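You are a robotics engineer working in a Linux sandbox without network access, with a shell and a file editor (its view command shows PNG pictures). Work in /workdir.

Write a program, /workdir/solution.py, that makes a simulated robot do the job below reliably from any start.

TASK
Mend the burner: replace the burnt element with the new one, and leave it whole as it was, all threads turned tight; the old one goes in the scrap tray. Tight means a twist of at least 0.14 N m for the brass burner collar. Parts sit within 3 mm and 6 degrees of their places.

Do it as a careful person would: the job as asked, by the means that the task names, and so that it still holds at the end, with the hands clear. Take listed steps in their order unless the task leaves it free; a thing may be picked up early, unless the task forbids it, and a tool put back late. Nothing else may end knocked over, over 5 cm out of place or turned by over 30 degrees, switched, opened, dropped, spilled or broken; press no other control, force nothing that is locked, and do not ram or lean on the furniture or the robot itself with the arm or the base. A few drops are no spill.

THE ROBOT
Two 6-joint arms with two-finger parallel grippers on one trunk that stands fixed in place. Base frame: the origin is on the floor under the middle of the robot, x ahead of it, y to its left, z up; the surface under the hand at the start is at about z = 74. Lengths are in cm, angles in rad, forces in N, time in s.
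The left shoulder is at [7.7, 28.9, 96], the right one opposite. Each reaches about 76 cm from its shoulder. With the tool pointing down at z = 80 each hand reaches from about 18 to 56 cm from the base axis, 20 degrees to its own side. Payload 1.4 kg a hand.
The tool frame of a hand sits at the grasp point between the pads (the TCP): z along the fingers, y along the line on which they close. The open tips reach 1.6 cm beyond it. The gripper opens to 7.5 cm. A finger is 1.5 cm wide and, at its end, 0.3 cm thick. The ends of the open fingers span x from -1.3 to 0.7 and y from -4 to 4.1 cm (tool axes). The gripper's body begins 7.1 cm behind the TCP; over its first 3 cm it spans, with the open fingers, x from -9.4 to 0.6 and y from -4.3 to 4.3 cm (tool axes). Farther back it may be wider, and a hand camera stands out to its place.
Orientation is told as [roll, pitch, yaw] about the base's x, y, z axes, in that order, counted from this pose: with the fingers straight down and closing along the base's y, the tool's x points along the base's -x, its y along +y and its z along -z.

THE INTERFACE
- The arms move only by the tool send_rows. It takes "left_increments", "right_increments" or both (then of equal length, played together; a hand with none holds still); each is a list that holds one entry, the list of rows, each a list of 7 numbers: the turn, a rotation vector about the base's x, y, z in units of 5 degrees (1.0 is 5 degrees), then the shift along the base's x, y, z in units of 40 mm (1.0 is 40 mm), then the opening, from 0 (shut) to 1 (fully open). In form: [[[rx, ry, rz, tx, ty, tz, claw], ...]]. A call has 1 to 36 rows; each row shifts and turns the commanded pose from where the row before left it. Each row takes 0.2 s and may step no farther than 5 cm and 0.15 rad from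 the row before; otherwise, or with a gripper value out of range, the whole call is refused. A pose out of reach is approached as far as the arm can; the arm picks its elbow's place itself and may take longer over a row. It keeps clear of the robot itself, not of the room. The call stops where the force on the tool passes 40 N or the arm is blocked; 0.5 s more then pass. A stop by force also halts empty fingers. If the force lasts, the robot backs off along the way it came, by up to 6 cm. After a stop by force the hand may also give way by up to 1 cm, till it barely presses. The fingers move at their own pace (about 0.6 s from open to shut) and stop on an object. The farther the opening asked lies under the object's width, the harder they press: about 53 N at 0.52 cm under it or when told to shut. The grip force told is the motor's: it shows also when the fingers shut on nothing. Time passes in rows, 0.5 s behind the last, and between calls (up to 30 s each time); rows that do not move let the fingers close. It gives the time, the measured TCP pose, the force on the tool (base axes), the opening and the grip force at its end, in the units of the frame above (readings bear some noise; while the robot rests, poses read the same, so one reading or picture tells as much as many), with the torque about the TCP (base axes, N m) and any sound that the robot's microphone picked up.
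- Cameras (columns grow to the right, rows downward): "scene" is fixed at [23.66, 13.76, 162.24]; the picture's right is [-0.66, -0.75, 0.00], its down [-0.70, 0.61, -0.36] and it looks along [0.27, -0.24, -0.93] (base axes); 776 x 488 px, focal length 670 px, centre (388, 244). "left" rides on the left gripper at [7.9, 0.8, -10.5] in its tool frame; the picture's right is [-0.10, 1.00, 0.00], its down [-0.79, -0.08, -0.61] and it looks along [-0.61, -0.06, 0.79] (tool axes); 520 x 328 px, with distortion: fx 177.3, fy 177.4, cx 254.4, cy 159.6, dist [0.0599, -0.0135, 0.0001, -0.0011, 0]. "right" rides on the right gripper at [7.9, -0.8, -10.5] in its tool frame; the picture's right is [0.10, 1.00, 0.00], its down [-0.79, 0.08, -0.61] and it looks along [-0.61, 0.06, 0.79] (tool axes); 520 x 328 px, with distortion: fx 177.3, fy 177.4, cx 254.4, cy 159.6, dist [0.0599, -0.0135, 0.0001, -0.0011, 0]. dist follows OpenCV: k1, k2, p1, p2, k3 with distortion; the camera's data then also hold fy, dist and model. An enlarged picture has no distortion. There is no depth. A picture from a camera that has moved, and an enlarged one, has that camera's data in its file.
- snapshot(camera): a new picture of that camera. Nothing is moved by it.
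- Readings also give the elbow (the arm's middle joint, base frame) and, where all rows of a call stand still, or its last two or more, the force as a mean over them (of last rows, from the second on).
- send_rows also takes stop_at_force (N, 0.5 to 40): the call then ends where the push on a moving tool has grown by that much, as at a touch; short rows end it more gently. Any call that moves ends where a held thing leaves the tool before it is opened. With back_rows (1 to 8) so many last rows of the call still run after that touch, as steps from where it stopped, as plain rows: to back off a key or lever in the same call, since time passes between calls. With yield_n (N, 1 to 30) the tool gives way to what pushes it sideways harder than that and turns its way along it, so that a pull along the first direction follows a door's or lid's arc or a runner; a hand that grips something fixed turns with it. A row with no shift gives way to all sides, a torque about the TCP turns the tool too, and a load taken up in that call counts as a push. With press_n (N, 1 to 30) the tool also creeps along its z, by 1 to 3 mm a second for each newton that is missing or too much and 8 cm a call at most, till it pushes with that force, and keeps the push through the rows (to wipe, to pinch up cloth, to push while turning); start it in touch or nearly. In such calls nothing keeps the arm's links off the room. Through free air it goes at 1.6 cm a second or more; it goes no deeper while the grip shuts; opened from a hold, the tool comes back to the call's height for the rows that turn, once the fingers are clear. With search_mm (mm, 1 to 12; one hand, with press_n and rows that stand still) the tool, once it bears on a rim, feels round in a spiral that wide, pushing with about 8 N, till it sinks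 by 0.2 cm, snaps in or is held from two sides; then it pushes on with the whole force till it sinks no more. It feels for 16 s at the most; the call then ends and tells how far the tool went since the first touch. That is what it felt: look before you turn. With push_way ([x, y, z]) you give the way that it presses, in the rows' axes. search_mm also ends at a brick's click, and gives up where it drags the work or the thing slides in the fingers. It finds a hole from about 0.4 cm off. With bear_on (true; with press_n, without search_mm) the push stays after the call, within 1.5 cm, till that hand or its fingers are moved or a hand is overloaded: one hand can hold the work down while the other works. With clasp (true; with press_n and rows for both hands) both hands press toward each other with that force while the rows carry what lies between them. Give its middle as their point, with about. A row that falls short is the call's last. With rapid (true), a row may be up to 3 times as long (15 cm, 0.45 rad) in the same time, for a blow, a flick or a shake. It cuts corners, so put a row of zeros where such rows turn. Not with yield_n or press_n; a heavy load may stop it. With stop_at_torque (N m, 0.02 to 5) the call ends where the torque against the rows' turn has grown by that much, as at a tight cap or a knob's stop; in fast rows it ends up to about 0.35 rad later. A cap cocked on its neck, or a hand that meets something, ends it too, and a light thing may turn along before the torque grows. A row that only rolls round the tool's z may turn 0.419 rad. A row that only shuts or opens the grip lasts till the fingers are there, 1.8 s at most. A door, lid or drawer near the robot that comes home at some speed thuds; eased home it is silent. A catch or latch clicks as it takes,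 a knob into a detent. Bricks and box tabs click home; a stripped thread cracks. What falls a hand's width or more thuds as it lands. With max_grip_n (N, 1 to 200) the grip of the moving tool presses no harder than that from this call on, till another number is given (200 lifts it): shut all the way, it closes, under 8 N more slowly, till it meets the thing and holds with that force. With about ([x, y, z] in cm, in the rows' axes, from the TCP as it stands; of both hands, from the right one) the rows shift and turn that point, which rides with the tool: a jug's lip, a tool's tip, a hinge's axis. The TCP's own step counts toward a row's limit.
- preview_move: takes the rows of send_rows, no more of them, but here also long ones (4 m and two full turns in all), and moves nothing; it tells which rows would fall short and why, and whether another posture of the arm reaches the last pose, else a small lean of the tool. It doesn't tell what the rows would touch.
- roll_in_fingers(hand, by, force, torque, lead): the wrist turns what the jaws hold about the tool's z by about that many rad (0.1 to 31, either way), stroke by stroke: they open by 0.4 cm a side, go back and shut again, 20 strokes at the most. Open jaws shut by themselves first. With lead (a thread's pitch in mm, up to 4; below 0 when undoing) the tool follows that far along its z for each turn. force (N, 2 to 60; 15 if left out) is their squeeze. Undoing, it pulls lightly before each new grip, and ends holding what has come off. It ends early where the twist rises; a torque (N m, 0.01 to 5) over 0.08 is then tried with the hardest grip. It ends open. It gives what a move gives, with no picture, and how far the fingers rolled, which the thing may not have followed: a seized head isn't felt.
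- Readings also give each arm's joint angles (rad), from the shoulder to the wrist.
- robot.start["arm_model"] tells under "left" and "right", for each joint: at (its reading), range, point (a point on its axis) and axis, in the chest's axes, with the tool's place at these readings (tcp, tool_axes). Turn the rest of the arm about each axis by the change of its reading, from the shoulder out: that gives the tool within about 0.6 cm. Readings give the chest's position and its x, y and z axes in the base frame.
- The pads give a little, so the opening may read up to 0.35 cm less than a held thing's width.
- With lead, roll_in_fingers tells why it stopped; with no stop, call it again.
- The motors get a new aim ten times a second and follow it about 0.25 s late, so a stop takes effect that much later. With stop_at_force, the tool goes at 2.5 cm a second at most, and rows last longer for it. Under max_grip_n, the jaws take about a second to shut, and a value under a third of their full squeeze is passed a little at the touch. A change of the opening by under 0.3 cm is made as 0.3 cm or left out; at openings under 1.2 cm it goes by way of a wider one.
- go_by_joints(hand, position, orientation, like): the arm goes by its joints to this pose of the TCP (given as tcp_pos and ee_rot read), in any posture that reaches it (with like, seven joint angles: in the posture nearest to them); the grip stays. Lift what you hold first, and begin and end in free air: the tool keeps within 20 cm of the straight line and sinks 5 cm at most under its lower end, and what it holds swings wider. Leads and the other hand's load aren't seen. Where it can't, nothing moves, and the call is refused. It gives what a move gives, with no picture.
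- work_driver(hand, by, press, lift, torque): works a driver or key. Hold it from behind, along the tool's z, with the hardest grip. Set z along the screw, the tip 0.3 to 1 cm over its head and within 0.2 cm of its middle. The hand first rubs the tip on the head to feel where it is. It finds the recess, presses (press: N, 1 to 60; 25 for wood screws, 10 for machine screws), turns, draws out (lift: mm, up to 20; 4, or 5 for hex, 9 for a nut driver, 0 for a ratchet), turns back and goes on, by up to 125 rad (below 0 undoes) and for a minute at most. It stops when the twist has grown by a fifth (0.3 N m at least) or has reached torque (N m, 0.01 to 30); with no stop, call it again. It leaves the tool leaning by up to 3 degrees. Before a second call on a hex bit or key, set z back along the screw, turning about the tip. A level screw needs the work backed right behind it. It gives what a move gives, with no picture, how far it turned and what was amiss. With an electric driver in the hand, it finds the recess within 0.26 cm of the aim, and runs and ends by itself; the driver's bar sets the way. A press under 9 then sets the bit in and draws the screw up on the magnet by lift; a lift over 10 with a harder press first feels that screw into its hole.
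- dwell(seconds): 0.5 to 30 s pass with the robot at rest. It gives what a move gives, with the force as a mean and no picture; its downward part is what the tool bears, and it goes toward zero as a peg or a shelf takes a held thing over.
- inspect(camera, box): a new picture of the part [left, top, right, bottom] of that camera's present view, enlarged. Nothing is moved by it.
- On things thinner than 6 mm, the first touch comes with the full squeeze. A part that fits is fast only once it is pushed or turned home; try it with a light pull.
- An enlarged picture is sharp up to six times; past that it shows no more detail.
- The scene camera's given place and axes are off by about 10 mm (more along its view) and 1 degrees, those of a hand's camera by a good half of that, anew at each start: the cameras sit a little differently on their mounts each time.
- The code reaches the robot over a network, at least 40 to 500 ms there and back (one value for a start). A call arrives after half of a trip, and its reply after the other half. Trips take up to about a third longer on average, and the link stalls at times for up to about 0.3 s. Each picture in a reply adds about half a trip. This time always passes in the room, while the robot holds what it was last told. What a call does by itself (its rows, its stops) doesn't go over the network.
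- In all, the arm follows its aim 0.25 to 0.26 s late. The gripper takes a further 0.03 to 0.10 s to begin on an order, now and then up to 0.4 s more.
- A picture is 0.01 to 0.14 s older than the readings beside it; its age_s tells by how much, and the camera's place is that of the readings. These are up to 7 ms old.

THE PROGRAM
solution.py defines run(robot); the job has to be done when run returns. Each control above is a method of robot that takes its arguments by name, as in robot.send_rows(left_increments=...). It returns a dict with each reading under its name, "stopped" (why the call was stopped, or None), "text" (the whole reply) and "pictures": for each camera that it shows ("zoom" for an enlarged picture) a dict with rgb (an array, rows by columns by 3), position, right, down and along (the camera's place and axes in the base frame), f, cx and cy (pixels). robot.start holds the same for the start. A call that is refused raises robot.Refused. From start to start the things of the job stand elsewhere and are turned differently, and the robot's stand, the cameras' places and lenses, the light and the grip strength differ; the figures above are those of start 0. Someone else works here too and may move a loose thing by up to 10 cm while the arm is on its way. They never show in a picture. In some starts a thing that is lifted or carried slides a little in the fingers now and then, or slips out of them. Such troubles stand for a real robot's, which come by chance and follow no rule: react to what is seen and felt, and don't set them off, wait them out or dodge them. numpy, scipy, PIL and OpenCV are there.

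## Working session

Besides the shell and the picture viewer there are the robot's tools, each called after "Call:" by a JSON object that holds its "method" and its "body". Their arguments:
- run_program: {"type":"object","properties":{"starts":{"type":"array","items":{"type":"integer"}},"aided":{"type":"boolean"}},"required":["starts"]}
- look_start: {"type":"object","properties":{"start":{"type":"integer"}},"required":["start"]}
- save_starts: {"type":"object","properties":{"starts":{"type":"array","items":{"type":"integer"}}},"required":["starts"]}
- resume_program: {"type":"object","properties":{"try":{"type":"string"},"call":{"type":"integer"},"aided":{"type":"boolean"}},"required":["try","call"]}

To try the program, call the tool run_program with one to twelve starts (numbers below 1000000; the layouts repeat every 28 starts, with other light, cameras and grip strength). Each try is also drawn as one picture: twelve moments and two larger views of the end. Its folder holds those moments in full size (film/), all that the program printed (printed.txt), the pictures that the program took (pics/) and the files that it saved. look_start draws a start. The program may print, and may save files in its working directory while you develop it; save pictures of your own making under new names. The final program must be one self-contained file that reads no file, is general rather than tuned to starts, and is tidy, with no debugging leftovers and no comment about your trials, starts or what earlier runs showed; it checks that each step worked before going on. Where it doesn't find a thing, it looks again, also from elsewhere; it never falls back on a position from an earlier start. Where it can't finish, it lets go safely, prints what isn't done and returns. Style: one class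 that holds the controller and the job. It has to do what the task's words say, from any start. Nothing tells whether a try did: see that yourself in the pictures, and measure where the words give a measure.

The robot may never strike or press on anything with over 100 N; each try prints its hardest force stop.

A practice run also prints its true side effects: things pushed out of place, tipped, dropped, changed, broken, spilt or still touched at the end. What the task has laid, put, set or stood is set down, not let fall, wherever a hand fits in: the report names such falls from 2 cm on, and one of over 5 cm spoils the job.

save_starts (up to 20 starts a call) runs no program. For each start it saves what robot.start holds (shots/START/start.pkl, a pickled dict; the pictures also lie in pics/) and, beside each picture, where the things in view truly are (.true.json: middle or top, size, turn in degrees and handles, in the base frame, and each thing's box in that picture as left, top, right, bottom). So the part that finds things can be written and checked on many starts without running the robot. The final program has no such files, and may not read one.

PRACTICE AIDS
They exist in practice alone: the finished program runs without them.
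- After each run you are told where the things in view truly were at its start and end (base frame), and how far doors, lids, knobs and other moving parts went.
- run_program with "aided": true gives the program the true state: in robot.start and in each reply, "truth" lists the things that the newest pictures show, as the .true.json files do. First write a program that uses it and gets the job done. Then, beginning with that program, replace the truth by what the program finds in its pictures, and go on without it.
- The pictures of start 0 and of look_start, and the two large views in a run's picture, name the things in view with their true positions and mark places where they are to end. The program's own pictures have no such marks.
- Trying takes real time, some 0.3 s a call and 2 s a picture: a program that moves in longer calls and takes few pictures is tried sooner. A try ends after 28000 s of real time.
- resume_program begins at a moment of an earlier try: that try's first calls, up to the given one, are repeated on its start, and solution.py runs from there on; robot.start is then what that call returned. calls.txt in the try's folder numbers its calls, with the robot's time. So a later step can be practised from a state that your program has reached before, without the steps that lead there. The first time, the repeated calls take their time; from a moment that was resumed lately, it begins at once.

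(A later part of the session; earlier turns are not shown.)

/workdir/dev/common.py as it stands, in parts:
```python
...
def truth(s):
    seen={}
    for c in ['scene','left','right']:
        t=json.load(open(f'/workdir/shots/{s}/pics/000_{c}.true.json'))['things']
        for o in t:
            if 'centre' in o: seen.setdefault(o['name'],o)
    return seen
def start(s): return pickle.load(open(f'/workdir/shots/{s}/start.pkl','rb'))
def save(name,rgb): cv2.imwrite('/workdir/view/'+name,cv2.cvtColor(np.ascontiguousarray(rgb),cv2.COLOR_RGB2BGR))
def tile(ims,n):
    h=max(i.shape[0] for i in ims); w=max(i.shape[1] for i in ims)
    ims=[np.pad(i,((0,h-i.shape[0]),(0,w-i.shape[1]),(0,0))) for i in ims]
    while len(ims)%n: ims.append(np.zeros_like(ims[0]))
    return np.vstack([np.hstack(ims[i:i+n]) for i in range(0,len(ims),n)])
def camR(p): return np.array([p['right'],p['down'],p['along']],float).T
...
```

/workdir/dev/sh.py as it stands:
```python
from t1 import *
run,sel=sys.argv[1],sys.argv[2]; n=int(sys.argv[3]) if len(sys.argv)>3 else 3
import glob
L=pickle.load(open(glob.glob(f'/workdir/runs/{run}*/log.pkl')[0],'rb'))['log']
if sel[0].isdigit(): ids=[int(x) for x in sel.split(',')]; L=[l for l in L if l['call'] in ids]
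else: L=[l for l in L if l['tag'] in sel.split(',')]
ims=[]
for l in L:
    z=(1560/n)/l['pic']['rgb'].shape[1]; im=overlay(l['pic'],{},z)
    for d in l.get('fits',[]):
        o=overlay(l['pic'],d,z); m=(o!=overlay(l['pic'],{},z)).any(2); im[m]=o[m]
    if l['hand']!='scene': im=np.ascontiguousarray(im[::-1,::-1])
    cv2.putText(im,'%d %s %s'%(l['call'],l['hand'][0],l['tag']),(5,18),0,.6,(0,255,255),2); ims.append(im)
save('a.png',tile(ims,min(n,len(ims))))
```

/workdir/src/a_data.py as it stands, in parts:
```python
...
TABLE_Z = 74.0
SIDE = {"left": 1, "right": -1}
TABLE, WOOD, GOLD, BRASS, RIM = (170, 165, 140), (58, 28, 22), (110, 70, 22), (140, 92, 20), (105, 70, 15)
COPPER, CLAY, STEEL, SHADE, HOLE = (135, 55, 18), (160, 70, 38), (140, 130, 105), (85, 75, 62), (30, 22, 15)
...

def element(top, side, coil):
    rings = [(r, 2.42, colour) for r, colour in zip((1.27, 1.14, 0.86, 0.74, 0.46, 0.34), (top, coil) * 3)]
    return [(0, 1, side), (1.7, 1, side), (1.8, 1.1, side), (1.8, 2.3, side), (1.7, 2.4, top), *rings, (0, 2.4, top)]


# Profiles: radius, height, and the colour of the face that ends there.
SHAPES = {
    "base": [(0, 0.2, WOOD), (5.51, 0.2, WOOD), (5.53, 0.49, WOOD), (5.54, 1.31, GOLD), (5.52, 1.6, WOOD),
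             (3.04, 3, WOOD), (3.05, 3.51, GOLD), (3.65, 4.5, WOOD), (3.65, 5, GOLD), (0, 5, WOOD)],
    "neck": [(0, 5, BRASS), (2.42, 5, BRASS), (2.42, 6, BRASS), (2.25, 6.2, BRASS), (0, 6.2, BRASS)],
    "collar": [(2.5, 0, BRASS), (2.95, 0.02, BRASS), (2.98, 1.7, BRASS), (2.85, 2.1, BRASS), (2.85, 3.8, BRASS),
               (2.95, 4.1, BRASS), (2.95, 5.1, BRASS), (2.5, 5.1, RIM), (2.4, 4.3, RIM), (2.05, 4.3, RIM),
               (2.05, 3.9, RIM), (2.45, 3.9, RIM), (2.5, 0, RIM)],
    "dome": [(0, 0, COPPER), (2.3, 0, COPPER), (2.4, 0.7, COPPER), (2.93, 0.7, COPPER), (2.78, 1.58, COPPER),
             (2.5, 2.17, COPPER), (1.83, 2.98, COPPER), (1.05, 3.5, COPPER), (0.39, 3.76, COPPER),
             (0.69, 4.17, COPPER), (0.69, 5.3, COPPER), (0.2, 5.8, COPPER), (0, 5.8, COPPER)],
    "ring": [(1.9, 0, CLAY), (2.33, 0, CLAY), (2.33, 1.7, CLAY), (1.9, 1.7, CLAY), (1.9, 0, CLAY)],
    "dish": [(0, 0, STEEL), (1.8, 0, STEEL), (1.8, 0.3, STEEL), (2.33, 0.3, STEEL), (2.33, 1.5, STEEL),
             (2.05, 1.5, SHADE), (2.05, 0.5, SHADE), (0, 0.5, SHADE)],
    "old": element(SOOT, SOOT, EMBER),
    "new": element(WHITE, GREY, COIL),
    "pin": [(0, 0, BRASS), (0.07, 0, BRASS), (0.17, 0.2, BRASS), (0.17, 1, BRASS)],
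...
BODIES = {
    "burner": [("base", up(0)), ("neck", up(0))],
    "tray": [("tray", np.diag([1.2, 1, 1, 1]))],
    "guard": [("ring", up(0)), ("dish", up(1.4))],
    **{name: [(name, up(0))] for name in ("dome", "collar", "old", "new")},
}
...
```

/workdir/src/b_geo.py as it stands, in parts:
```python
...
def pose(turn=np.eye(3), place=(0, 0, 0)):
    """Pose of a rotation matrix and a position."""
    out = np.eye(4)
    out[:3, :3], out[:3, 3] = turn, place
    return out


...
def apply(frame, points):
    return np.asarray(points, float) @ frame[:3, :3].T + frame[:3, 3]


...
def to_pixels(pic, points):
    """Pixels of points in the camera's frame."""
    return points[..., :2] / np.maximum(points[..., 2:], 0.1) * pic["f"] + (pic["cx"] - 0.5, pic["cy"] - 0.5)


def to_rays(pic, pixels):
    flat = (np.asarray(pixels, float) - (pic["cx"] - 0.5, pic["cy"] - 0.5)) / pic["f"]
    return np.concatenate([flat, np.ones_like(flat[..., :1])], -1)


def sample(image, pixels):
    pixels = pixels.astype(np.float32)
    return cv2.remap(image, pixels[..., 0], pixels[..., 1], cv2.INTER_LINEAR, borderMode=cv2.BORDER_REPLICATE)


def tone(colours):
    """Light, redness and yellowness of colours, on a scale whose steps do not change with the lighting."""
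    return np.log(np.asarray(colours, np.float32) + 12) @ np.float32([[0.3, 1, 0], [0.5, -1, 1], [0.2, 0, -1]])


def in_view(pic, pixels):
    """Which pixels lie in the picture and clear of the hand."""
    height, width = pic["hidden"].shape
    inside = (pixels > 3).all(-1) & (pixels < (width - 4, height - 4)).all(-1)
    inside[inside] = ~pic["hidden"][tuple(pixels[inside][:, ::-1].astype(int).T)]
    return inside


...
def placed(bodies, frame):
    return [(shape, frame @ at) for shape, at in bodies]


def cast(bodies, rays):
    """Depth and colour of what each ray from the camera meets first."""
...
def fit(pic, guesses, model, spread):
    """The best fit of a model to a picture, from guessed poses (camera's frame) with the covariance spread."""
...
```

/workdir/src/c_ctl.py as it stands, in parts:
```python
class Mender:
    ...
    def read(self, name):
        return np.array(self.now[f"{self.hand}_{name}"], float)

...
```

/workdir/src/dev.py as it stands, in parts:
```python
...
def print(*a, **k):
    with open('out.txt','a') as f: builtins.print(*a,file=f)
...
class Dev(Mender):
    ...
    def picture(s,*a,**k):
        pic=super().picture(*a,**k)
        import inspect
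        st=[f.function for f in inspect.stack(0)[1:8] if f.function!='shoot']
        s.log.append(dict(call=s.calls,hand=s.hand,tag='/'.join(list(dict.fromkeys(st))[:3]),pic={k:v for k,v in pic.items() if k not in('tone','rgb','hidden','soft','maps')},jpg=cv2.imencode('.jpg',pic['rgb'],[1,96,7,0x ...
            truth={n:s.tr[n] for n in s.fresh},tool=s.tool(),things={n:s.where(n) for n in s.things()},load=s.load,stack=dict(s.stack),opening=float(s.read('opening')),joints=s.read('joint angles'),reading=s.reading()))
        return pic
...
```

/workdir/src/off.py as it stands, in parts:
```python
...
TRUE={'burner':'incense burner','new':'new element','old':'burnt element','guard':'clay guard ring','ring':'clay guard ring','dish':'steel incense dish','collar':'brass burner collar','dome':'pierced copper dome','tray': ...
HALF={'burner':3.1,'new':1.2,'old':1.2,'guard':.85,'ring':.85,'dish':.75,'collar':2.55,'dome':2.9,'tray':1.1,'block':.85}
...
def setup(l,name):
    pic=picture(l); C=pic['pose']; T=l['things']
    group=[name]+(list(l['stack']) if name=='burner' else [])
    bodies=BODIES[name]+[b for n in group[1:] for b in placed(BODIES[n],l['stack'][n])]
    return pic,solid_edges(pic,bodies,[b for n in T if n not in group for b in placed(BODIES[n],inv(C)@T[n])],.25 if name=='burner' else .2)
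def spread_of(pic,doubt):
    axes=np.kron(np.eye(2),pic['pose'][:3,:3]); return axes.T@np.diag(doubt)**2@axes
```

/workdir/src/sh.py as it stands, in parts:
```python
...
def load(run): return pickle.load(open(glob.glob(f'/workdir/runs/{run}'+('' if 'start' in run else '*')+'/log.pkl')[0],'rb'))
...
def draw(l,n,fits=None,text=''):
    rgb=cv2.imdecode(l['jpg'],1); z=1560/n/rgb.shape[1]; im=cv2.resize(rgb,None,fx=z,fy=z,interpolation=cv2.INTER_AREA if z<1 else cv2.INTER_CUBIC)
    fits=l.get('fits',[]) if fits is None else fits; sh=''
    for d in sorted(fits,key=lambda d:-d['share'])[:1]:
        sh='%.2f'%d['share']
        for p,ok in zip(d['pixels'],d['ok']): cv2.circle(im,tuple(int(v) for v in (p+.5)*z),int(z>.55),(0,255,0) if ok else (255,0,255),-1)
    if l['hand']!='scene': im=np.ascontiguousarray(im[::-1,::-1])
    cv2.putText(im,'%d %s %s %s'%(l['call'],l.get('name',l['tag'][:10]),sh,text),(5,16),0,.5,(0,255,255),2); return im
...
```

View /workdir/view/a.png

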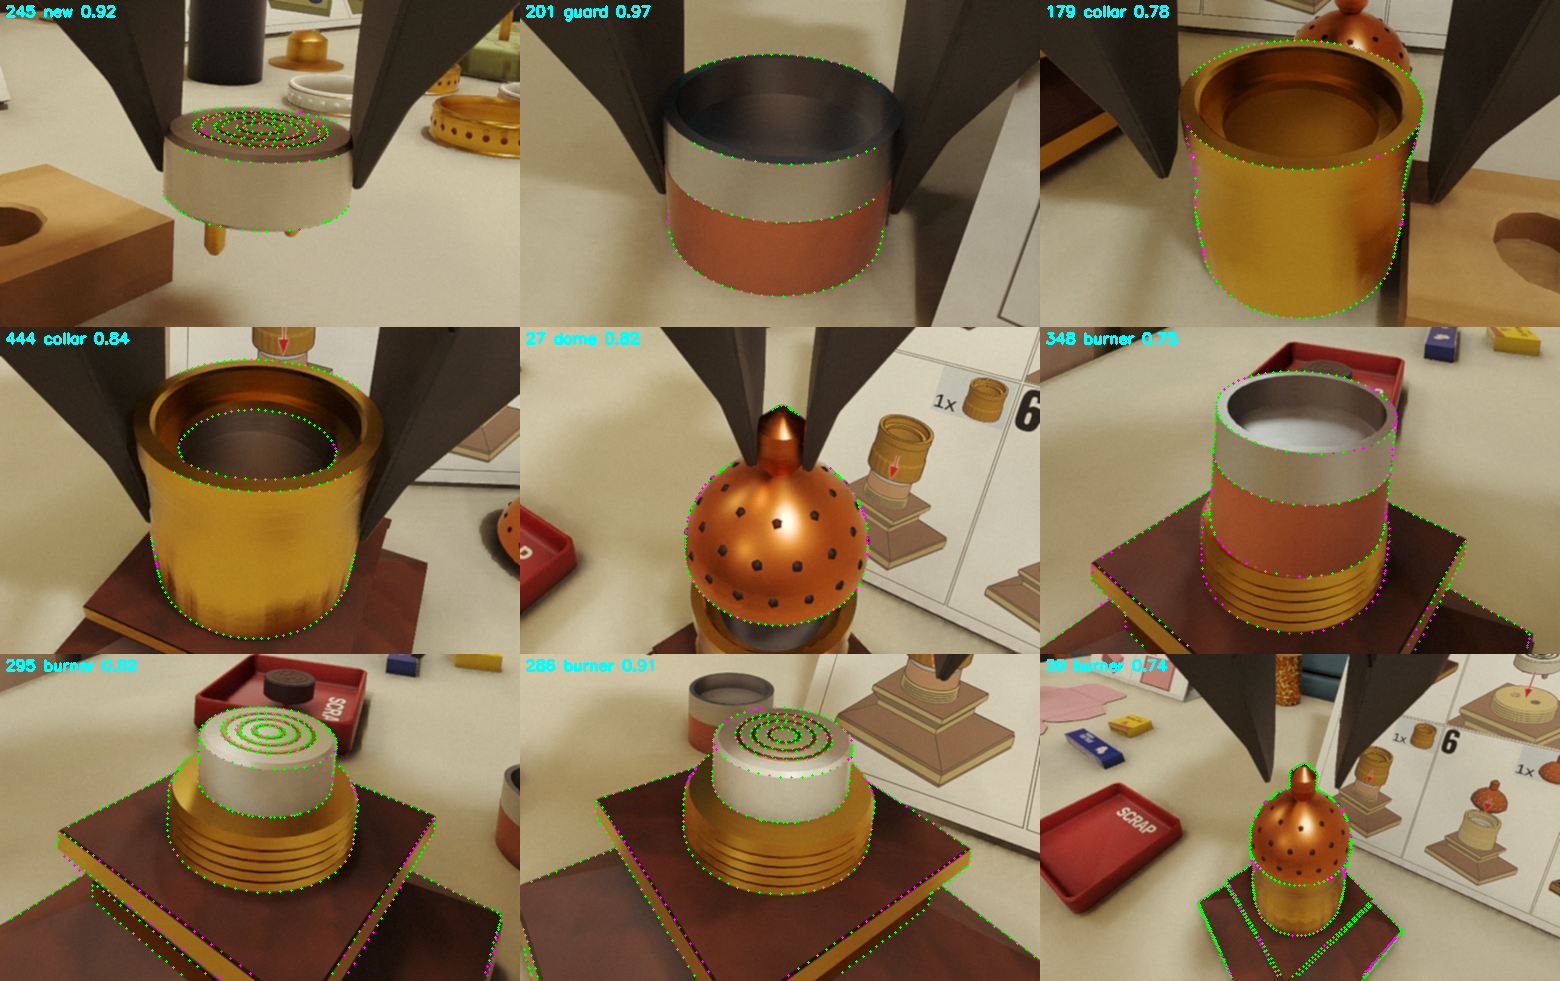

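```bash
cd /workdir/src && python - <<'E'
s=open('a_data.py').read()
a=s.index("def element("); b=s.index('    "old": element')
s=s[:a]+'''def element(top, side, coil):
    rings = [(r, 2.4, colour) for r, colour in zip((1.27, 1.13, 0.87, 0.72, 0.46, 0.32), (top, coil) * 3)]
    return [(0, 1, side), (1.67, 1.03, side), (1.8, 1.13, side), (1.8, 2.3, side), (1.71, 2.38, top), *rings,
            (0, 2.4, top)]


# Profiles: radius, height, and the colour of the face that ends there.
SHAPES = {
    "base": [(0, 0.2, WOOD), (5.5, 0.23, WOOD), (5.52, 0.44, WOOD), (5.54, 1.31, GOLD), (5.52, 1.59, WOOD),
             (3.04, 3.02, WOOD), (3.05, 3.52, GOLD), (3.67, 4.5, WOOD), (3.64, 5, GOLD), (0, 5, WOOD)],
    "neck": [(0, 5, BRASS), (2.5, 5, BRASS), (2.5, 6, BRASS), (2.33, 6.22, BRASS), (0, 6.2, BRASS)],
    "collar": [(2.55, 0, BRASS), (2.96, 0.02, BRASS), (2.99, 1.7, BRASS), (2.85, 2.1, BRASS), (2.83, 3.8, BRASS),
               (2.89, 4.1, BRASS), (2.95, 5.1, BRASS), (2.52, 5.07, RIM), (2.4, 4.3, RIM), (2, 4.28, RIM),
               (2.06, 3.94, RIM), (2.45, 3.9, RIM), (2.55, 0, RIM)],
    "dome": [(0, 0, COPPER), (2.3, 0, COPPER), (2.4, 0.7, COPPER), (2.91, 0.68, COPPER), (2.81, 1.53, COPPER),
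             (2.52, 2.18, COPPER), (1.89, 2.98, COPPER), (1.05, 3.5, COPPER), (0.39, 3.76, COPPER),
             (0.68, 4.18, COPPER), (0.68, 5.28, COPPER), (0.2, 5.8, COPPER), (0, 5.8, COPPER)],
    "ring": [(1.9, 0, CLAY), (2.34, 0.02, CLAY), (2.34, 1.8, CLAY), (1.9, 1.8, CLAY), (1.9, 0, CLAY)],
    "dish": [(0, 0, STEEL), (1.8, 0, STEEL), (1.8, 0.4, STEEL), (2.34, 0.4, STEEL), (2.34, 1.59, STEEL),
             (2.05, 1.57, SHADE), (2.05, 0.5, SHADE), (0, 0.5, SHADE)],
'''+s[b:]
open('a_data.py','w').write(s)
E
cat > o3.py <<'E'
from off import *
for r in('019','020'):
  L=load(r)['log']
  for a,b in zip(L,L[1:]):
    if a.get('name')=='burner' and b.get('name') in('new','guard','collar') and b['call']==a['call']+1:
        pic,m=setup(a,'burner'); A=fit(pic,[inv(pic['pose'])@a['things']['burner']],m,spread_of(pic,[.01,.01,.01,.3,.3,.3]))
        n=b['name']; pic,m=setup(b,n); B=fit(pic,[inv(pic['pose'])@b['things'][n]],m,spread_of(pic,[.03,.03,.001,.3,.3,.3]))
        C=pic['pose']; e=apply(C@B.frame,(0,0,HALF[n]))-apply(C@A.frame,(0,0,6))+(0,0,2.9)-np.array(b['truth'][TRUE[n]]['centre'])+a['truth'][TRUE['burner']]['centre']
        print(r,b['call'],n,'%.2f %.2f'%(A.share,B.share),e.round(2),((C@A.frame)[:3,3]-a['things']['burner'][:3,3]).round(2))
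E
python o3.py; python sh.py 019 248,249,251,252,254,255 3 x
```

```text
019 249 new 0.80 0.87 [ 0.01 -0.1  -0.01] [-0.12 -0.01  0.05]
019 252 new 0.81 0.86 [ 0.04 -0.16 -0.05] [-0.04  0.03  0.03]
019 255 new 0.85 0.90 [ 0.05 -0.08  0.  ] [ 0.01 -0.01  0.03]
019 258 new 0.83 0.88 [ 0.03 -0.09 -0.03] [-0.01  0.01  0.02]
019 287 guard 0.62 0.93 [-0.05 -0.06  0.02] [-0.    0.02  0.02]
019 290 guard 0.70 0.87 [-0.01 -0.04 -0.03] [-0.02  0.01  0.02]
019 293 guard 0.74 0.95 [-0.06 -0.02  0.05] [-0.01 -0.01  0.02]
019 296 guard 0.76 0.95 [-0.01 -0.06  0.03] [-0.02  0.04  0.02]
019 324 collar 0.83 0.84 [-0.1   0.01  0.02] [ 0.04  0.08 -0.03]
019 327 collar 0.85 0.87 [-0.17  0.09  0.02] [ 0.01  0.03 -0.02]
019 330 collar 0.82 0.83 [-0.08  0.09 -0.  ] [-0.   -0.01  0.01]
019 333 collar 0.83 0.86 [-0.03  0.04  0.01] [-0.02  0.01  0.01]
019 353 collar 0.69 0.80 [-0.02  0.05  0.01] [-0.01 -0.01  0.01]
020 261 new 0.84 0.86 [-0.   -0.15 -0.05] [ 0.05 -0.05  0.01]
020 311 guard 0.79 0.97 [-0.01 -0.06  0.03] [ 0.01 -0.03  0.  ]
020 314 guard 0.78 0.96 [-0.06 -0.04 -0.03] [-0.01 -0.01  0.01]
020 317 guard 0.78 0.96 [-0.07 -0.01 -0.02] [ 0.   -0.01  0.02]
020 320 guard 0.78 0.96 [ 0.   -0.04 -0.01] [-0.03  0.01  0.03]
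020 363 collar 0.75 0.94 [-0.19 -0.03 -0.09] [-0.03  0.06 -0.02]
020 366 collar 0.74 0.90 [-0.14  0.03 -0.07] [-0.01  0.05 -0.03]
020 369 collar 0.80 0.88 [-0.1  -0.02 -0.02] [-0.   -0.01 -0.01]
020 372 collar 0.80 0.87 [-0.18 -0.    0.03] [-0.    0.   -0.01]
020 383 collar 0.74 0.80 [-0.    0.02 -0.01] [-0.02 -0.02  0.  ]
```

View /workdir/view/a.png

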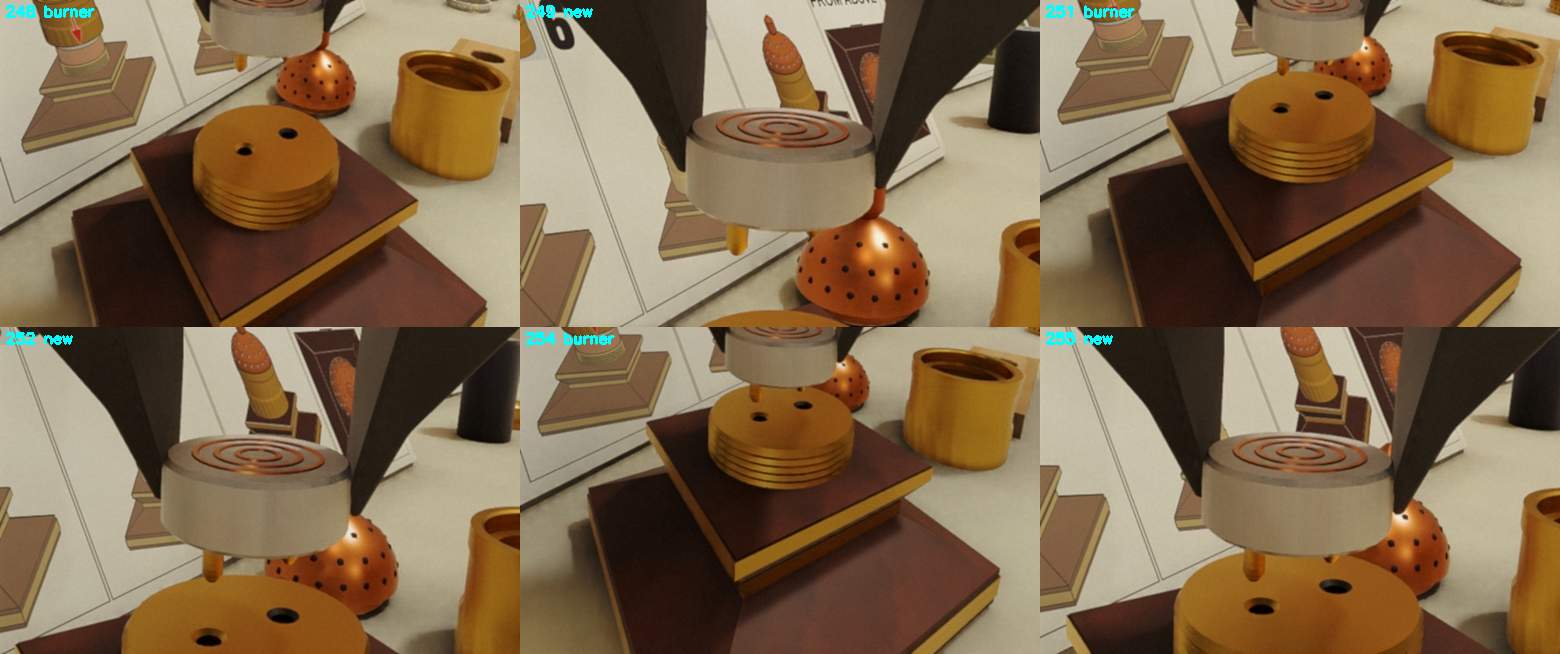

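```bash
cd /workdir/src && cat x2.py; cat > o4.py <<'E'
from off import *
ims=[]
for s in(28,36,37,38,47,48,49,51):
    L=load(f'017_start{s}')['log']
    X,Y=np.meshgrid(np.arange(80,10,-.25),np.arange(65,-65,-.25),indexing='ij'); P=np.stack([X,Y,X*0+74],-1)
    out=np.zeros(X.shape+(3,),np.uint8); best=np.full(X.shape,1e9)
    for l in L:
        if l.get('name') or l['pic']['f']>300: continue
        pic=picture(l); q=apply(inv(pic['pose']),P); px=to_pixels(pic,q); ok=in_view(pic,px)&(q[...,2]>2)&(norm(q,axis=2)<best)
        out[ok]=sample(pic['rgb'],px)[ok]; best[ok]=norm(q,axis=2)[ok]
    ims.append(out)
save('a.png',tile(ims,3))
L=load('017_start49')['log']; print([(l['hand'],round(l['pic']['f'])) for l in L])
save('b.png',tile([draw(l,3,[]) for l in L[7:14]+L[:1]],3))
E
python o4.py
```

```text
def grip(name,heading,lean):
    p=PARTS[name]; x=.3*lean; d=(p.sink-(.7-x)*np.sin(lean))/np.cos(lean)
    return pose(attitude(heading,lean),(0,0,p.hold))@pose(place=(-x,0,d-1.6))
def truth(b,n):
    o=b.tr[TRUE[n]]; return pose(rot([0,0,np.radians(o['yaw'])]),[*o['centre'][:2],74])
def job(b):
    for h in SIDE:
        b.hand=h; b.claw[h]=0.15; b.move(pose(attitude(0,.2),(30.5,22*SIDE[h],104)),pace=4)
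    for h in SIDE:
        b.hand=h; b.picture([0,0,520,328])
        for top in (219,138):
            for left in (28,173,318): b.picture([left,top,left+173,top+109])
    b.assume_burner(truth(b,'burner')); b.place['new']=truth(b,'new'); p=b.place['new'][:3,3]
    b.hand=h=min(SIDE,key=lambda h:norm(p-b.shoulder(h))); b.claw[h]=1
    for z,lean in((14,.5),(6,.7)):
        for dh in(0,.5,-.5,1,-1):
            g=pose(attitude(b.bearing(p)+dh,lean),p+(0,0,z+2.5))
            if b.can_reach(h,g) and b.is_clear(up(-2)@g,b.obstacles()):
                b.travel(g); b.shoot(p+(0,0,1.5),5); b.log[-1]['name']='new'; break
[('left', 184), ('left', 552), ('left', 543), ('left', 552), ('left', 542), ('left', 539), ('left', 542), ('right', 184), ('right', 552), ('right', 543), ('right', 552), ('right', 542), ('right', 539), ('right', 542), ('right', 481)]
```

View /workdir/view/a.png

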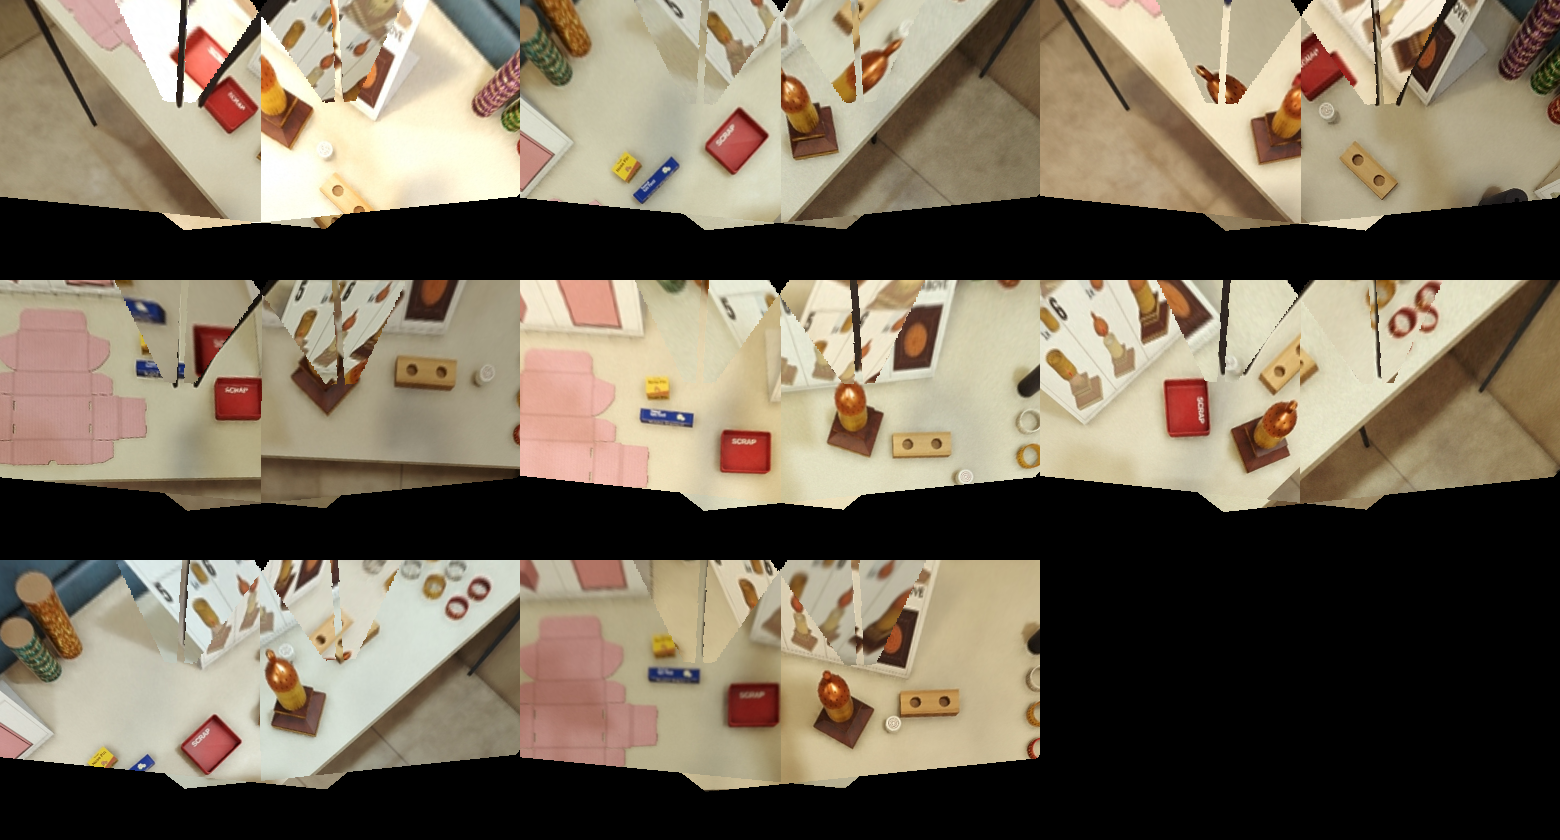

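View /workdir/view/b.png

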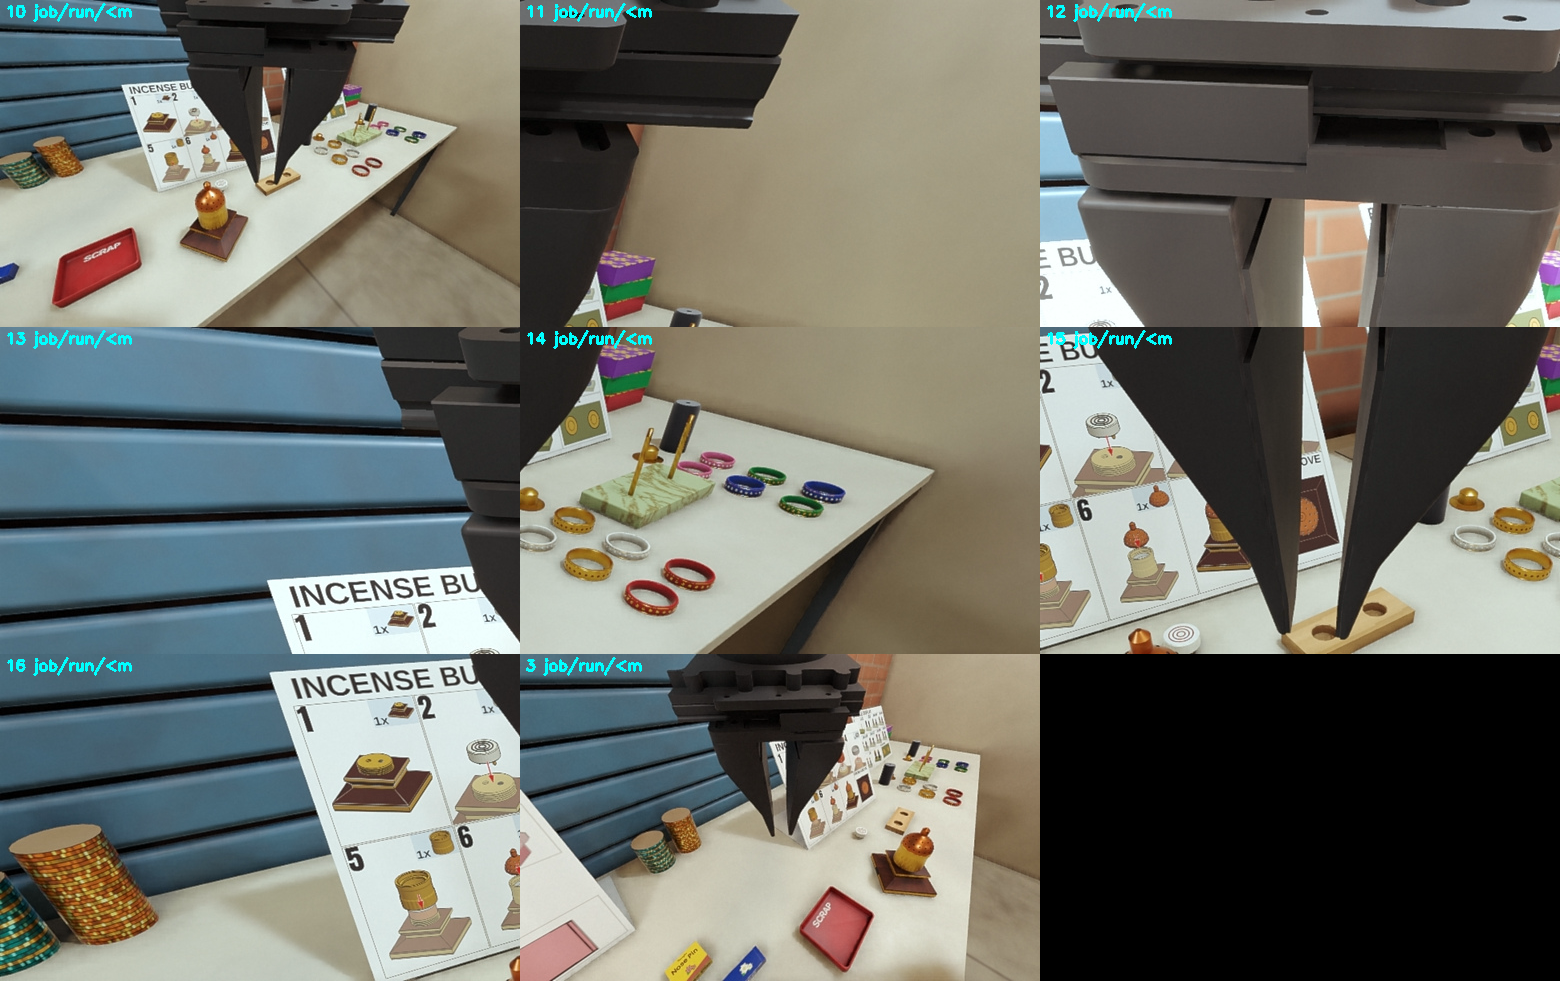

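```bash
cd /workdir/src && cat > o5.py <<'E'
from off import *
import common
# colour statistics from the start pictures of all layouts (scene camera), using the true boxes
acc={}
import json
for s in range(28):
    st=common.start(s)
    for cam in('scene','left','right'):
        T=tone(st['pictures'][cam]['rgb'])
        for o in json.load(open(f'/workdir/shots/{s}/pics/000_{cam}.true.json'))['things']:
            n={v:k for k,v in TRUE.items()}.get(o['name']); box=o.get('box')
            if n and box and cam!='scene':
                l,t,r,b=map(int,box); w,h=r-l,b-t; f=.3 if n!='burner' else .2
                p=T[int(t+f*h):int(b-f*h)+1,int(l+f*w):int(r-f*w)+1].reshape(-1,3)
                if n=='burner': p=p[p[:,0]<=np.median(p[:,0])]
                if len(p): acc.setdefault(n,[]).append(np.median(p,0)-(np.percentile(T[...,0],85),0,0))
for n,v in acc.items(): print(n,len(v),*np.percentile(v,[15,30,50,70,90],axis=0).T.round(2))
acc={}
for l in [l for r in('015','019','020') for l in load(r)['log'] if l.get('name') in('guard','old','dome','collar') and not l['load']]:
    pic=picture(l); n=l['name']; px=np.mgrid[4:516:6,4:320:6].reshape(2,-1).T; hit=cast(placed(BODIES[n],inv(pic['pose'])@l['things'][n]),to_rays(pic,px))[0]<99
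    T=tone(pic['rgb']); acc.setdefault(n,[]).append(T[px[hit,1],px[hit,0]]-(np.percentile(T[...,0],85),0,0))
for n,v in acc.items(): print(n,len(v),*np.percentile(np.vstack(v),[10,30,50,70,90],axis=0).T.round(2))
E
python o5.py
```

```text
burner 56 [-1.51 -1.42 -1.37 -1.25 -1.14] [0.16 0.41 0.44 0.46 0.5 ] [0.18 0.25 0.28 0.31 0.38]
new 50 [-0.11 -0.04 -0.01  0.02  0.05] [0.03 0.05 0.06 0.08 0.11] [0.09 0.1  0.11 0.14 0.21]
dome 42 [-1.1  -1.02 -0.83 -0.74 -0.55] [0.53 0.59 0.66 0.7  0.78] [0.64 0.71 0.76 0.79 0.83]
collar 48 [-1.06 -0.95 -0.8  -0.72 -0.67] [0.35 0.38 0.42 0.47 0.72] [0.77 0.87 0.99 1.03 1.08]
block 52 [-0.49 -0.33 -0.27 -0.24 -0.2 ] [0.18 0.19 0.21 0.24 0.29] [0.4  0.43 0.45 0.49 0.56]
tray 54 [-1.08 -1.04 -0.96 -0.92 -0.89] [1.09 1.12 1.16 1.18 1.21] [0.09 0.11 0.12 0.14 0.16]
dome 2 [-1.11 -0.89 -0.78 -0.65 -0.35] [0.3  0.57 0.67 0.74 0.81] [0.41 0.74 0.84 0.9  0.95]
collar 12 [-1.62 -1.05 -0.68 -0.49 -0.34] [0.26 0.31 0.36 0.48 0.65] [0.49 0.88 1.04 1.15 1.22]
guard 10 [-0.94 -0.69 -0.56 -0.45 -0.2 ] [0.05 0.09 0.12 0.19 0.61] [0.09 0.13 0.2  0.28 0.51]
old 2 [-0.57 -0.42 -0.23 -0.04  0.02] [0.17 0.2  0.35 0.42 0.48] [0.1  0.14 0.17 0.19 0.25]
```

```bash
cd /workdir/src && cat > o6.py <<'E'
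from off import *
import common
CELL=.5
GRID=np.stack(np.meshgrid(np.arange(15,85,CELL),np.arange(-70,70,CELL),[TABLE_Z],indexing='ij'),-1)[:,:,0]
Look=namedtuple('Look','radius height low high')
LOOKS={'burner':Look(6,3,(-9,.27,0),(-.8,.7,.55)),'tray':Look(5.5,1,(-9,.8,-1),(0,9,.45)),'new':Look(2,2,(-.6,-1,-1),(9,.35,.35))}
def from_above(pic,image,height=0):
    points=apply(inv(pic['pose']),GRID+(0,0,height)); pixels=to_pixels(pic,points)
    return sample(image.astype(np.float32),pixels)*(in_view(pic,pixels)&(points[...,2]>2))
def rough(pic):
    slope=norm(np.gradient(cv2.GaussianBlur(tone(pic['soft']),(0,0),.8),axis=(0,1)),axis=(0,3))
    return cv2.dilate(np.uint8(slope>.012+2*np.percentile(slope,25)),None)>0
def disc(image,radius):
    k=cv2.getStructuringElement(cv2.MORPH_ELLIPSE,(2*round(radius/CELL)+1,)*2)
    return cv2.filter2D(image,-1,k/k.sum())
def blobs(pic,name):
    look=LOOKS[name]; T=tone(pic['soft']); T[...,0]-=np.percentile(T[...,0],85)
    busy=rough(pic); like=((T>look.low)&(T<look.high)).all(-1)&(busy|(name!='new'))
    like,busy=from_above(pic,like,look.height),from_above(pic,like|busy,look.height)
    score=disc(like,look.radius)-.7*(2.25*disc(busy,1.95*look.radius)-disc(busy,1.3*look.radius))/1.25*(look.radius<4)
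    peaks=(score>=cv2.dilate(score,np.ones((13,13))))&(score>.15)
    o=np.argsort(-score[peaks]); return GRID[peaks][o],score[peaks][o]
def room(pic,burner):
    smooth=np.uint8(from_above(pic,~rough(pic))>.9); room=cv2.distanceTransform(smooth,cv2.DIST_L2,5)*CELL
    count,labels=cv2.connectedComponents(np.uint8(room>.7))
    near=(norm(GRID-burner,axis=2)<16)&(labels>0); light=from_above(pic,pic['soft'].mean(2))
    return room*(labels==np.bincount(labels[near],light[near]**3,count).argmax())
ims=[]
pics=[(s,l['hand'],picture(l)) for s in(28,36,37,38,47,48,49,51) for l in load(f'017_start{s}')['log'] if not l.get('name') and l['pic']['f']<300]
for s in range(28):
  for h in SIDE:
    p=common.start(s)['pictures'][h]; K=np.array([[p['f'],0,p['cx']],[0,p['fy'],p['cy']],[0,0,1]]); rgb=cv2.undistort(p['rgb'],K,np.array(p['dist']))
    hid=cv2.dilate(np.uint8((rgb.max(2)<70)&(np.ptp(rgb,axis=2)<18)&(np.arange(328)[:,None]>150)),None,iterations=3)>0
    pics.append((s,h,dict(p,rgb=rgb,soft=cv2.GaussianBlur(rgb.astype(np.float32),(0,0),.7),hidden=hid,pose=pose(common.camR(p),p['position']))))
for i,(s,h,pic) in enumerate(pics):
    tr=common.truth(s%28); im=np.dstack([from_above(pic,pic['soft'][...,c]) for c in range(3)]); R=room(pic,np.r_[tr[TRUE['burner']]['centre'][:2],74])
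    im[from_above(pic,rough(pic))>.1]*=.6; im[R>0]*=(.8,1,.8); im[R>5]*=(.5,1,.5); im=np.ascontiguousarray(im.astype(np.uint8)); line=f'{s} {h[0]}'
    for n in LOOKS:
        P,S=blobs(pic,n); d=norm(P[:,:2]-tr[TRUE[n]]['centre'][:2],axis=1); k=np.flatnonzero(d<(5.5 if n=='new' else 8))
        line+='  %s '%n[0]+('#%d %.2f d%.0f/%d'%(k[0],S[k[0]],d[k[0]],len(d)) if len(k) else '--/%d'%len(d))
        if n=='new':
            for j,p in enumerate(P[:5]): cv2.circle(im,(int((p[1]+70)/CELL),int((p[0]-15)/CELL)),6,(255,0,0) if j==0 else (0,0,255),1)
    print(line,end='\n' if i%2 else '  |  ')
    if i<16: ims.append(cv2.resize(im[::-1,::-1],None,fx=1.39,fy=1.39))
save('a.png',tile(ims,4))
E
python o6.py
```

```text
28 l  b --/42  t #0 0.78 d7/1  n #8 0.57 d2/64  |  28 r  b #0 0.36 d1/2  t #1 0.20 d3/2  n #7 0.67 d1/59
36 l  b #0 0.58 d3/22  t #0 0.32 d4/1  n #5 0.70 d5/46  |  36 r  b #0 0.41 d2/1  t #0 0.87 d2/1  n #30 0.33 d5/47
37 l  b #2 0.55 d3/4  t #0 0.72 d2/1  n #1 0.80 d4/50  |  37 r  b #0 0.61 d2/5  t #0 0.84 d2/2  n #0 0.84 d2/43
38 l  b #0 0.39 d7/2  t #0 0.85 d4/1  n --/93  |  38 r  b #1 0.57 d4/2  t --/1  n #4 0.74 d3/58
47 l  b #3 0.31 d5/4  t #0 0.86 d1/1  n --/70  |  47 r  b #2 0.47 d1/4  t #0 0.85 d2/2  n #0 0.83 d3/59
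48 l  b #0 0.51 d1/14  t #0 0.84 d5/1  n #48 0.19 d2/61  |  48 r  b #3 0.41 d2/50  t #0 0.62 d2/1  n --/61
49 l  b #0 0.50 d6/4  t #0 0.19 d1/1  n #23 0.52 d5/52  |  49 r  b #1 0.40 d5/2  t #0 0.86 d2/1  n #4 0.62 d4/57
51 l  b #0 0.55 d1/3  t #0 0.85 d1/1  n #49 0.43 d1/84  |  51 r  b #0 0.54 d2/12  t #0 0.89 d1/1  n #0 0.78 d1/65
0 l  b #1 0.21 d7/2  t #0 0.80 d4/1  n #15 0.52 d5/57  |  0 r  b #0 0.45 d2/3  t --/0  n #1 0.77 d2/57
1 l  b #1 0.29 d2/4  t #0 0.89 d1/2  n #1 0.76 d4/134  |  1 r  b #1 0.43 d1/2  t #0 0.86 d1/1  n #2 0.77 d2/62
2 l  b #0 0.54 d3/1  t #0 0.87 d2/1  n --/79  |  2 r  b #0 0.59 d3/3  t #0 0.87 d4/1  n #0 0.79 d4/72
3 l  b #0 0.35 d6/4  t #0 0.85 d2/1  n --/74  |  3 r  b #1 0.58 d3/3  t #0 0.85 d2/1  n #13 0.64 d2/67
4 l  b #1 0.36 d5/2  t #0 0.84 d3/1  n --/66  |  4 r  b #0 0.66 d3/3  t #0 0.89 d3/1  n #0 0.77 d5/68
5 l  b #1 0.52 d3/22  t #0 0.83 d1/1  n #6 0.64 d1/63  |  5 r  b #1 0.48 d2/3  t #0 0.84 d3/1  n #2 0.72 d2/59
6 l  b #1 0.51 d5/2  t #0 0.85 d3/1  n --/65  |  6 r  b #0 0.56 d2/2  t #0 0.84 d2/1  n #5 0.71 d1/62
7 l  b #4 0.28 d2/5  t #0 0.89 d2/1  n #6 0.73 d2/80  |  7 r  b #3 0.57 d4/5  t #0 0.79 d4/1  n #0 0.81 d3/64
8 l  b #1 0.17 d2/2  t #0 0.81 d0/1  n --/66  |  8 r  b #1 0.24 d3/26  t #0 0.83 d3/1  n #37 0.26 d5/52
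9 l  b #1 0.30 d2/2  t --/0  n #11 0.46 d1/40  |  9 r  b #0 0.34 d0/3  t #0 0.86 d3/1  n #19 0.48 d2/45
10 l  b #1 0.21 d5/5  t #0 0.89 d3/1  n #26 0.56 d2/77  |  10 r  b #0 0.51 d2/7  t --/1  n #1 0.78 d3/61
11 l  b #1 0.26 d4/2  t #0 0.88 d2/1  n #0 0.83 d3/80  |  11 r  b #1 0.44 d2/3  t #0 0.85 d5/1  n #0 0.88 d1/68
12 l  b #0 0.38 d5/4  t #0 0.85 d6/2  n #51 0.28 d4/71  |  12 r  b #1 0.50 d1/3  t #0 0.88 d1/1  n #16 0.57 d2/71
13 l  b #1 0.46 d4/3  t #0 0.80 d1/1  n #18 0.58 d4/68  |  13 r  b #1 0.49 d1/3  t #0 0.86 d5/1  n #0 0.80 d3/70
14 l  b #3 0.15 d4/4  t #0 0.83 d3/1  n #0 0.72 d5/57  |  14 r  b #1 0.50 d2/3  t --/0  n #2 0.74 d3/54
15 l  b #0 0.24 d1/1  t #0 0.85 d2/1  n #3 0.71 d1/71  |  15 r  b #1 0.50 d0/3  t #0 0.89 d2/1  n #1 0.75 d2/118
16 l  b #0 0.58 d1/3  t #0 0.86 d1/1  n #4 0.69 d2/66  |  16 r  b #1 0.52 d3/2  t #0 0.90 d2/1  n #0 0.78 d1/75
17 l  b --/1  t #0 0.86 d5/2  n --/64  |  17 r  b #1 0.32 d3/2  t #0 0.85 d1/1  n #7 0.68 d3/71
18 l  b #0 0.32 d4/6  t #0 0.88 d1/1  n #15 0.56 d3/64  |  18 r  b --/3  t #0 0.86 d5/1  n #23 0.49 d2/69
19 l  b #1 0.47 d5/65  t #0 0.82 d0/1  n #44 0.44 d4/71  |  19 r  b #1 0.56 d1/3  t #0 0.81 d1/1  n #7 0.66 d1/62
20 l  b #1 0.54 d2/2  t #0 0.84 d4/1  n #0 0.79 d2/47  |  20 r  b #0 0.51 d2/6  t #0 0.89 d2/1  n #51 0.19 d5/62
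21 l  b #0 0.38 d4/3  t #0 0.86 d1/1  n #8 0.52 d3/44  |  21 r  b #0 0.51 d4/2  t #0 0.82 d2/1  n #19 0.45 d3/51
22 l  b --/0  t #0 0.87 d3/1  n #8 0.63 d4/70  |  22 r  b #3 0.49 d3/4  t #0 0.89 d6/1  n #1 0.79 d1/76
23 l  b #0 0.62 d2/3  t #0 0.89 d2/1  n #8 0.66 d2/77  |  23 r  b #1631 0.47 d1/1632  t #0 0.91 d2/1  n #0 0.61 d1/68
24 l  b #0 0.67 d1/5  t #0 0.90 d2/1  n --/73  |  24 r  b #1 0.59 d2/92  t #0 0.88 d1/1  n #6 0.65 d2/71
25 l  b #0 0.28 d1/2  t #0 0.86 d3/1  n #12 0.63 d5/55  |  25 r  b #0 0.49 d2/9  t #0 0.87 d1/1  n #0 0.77 d1/78
26 l  b #1 0.28 d4/2  t #0 0.86 d2/1  n #8 0.65 d3/72  |  26 r  b #0 0.49 d2/2  t #0 0.85 d1/1  n #11 0.61 d1/59
27 l  b #0 0.50 d2/2  t #0 0.88 d1/1  n --/83  |  27 r  b #1 0.43 d3/15  t #0 0.68 d1/1  n #17 0.57 d4/69
```

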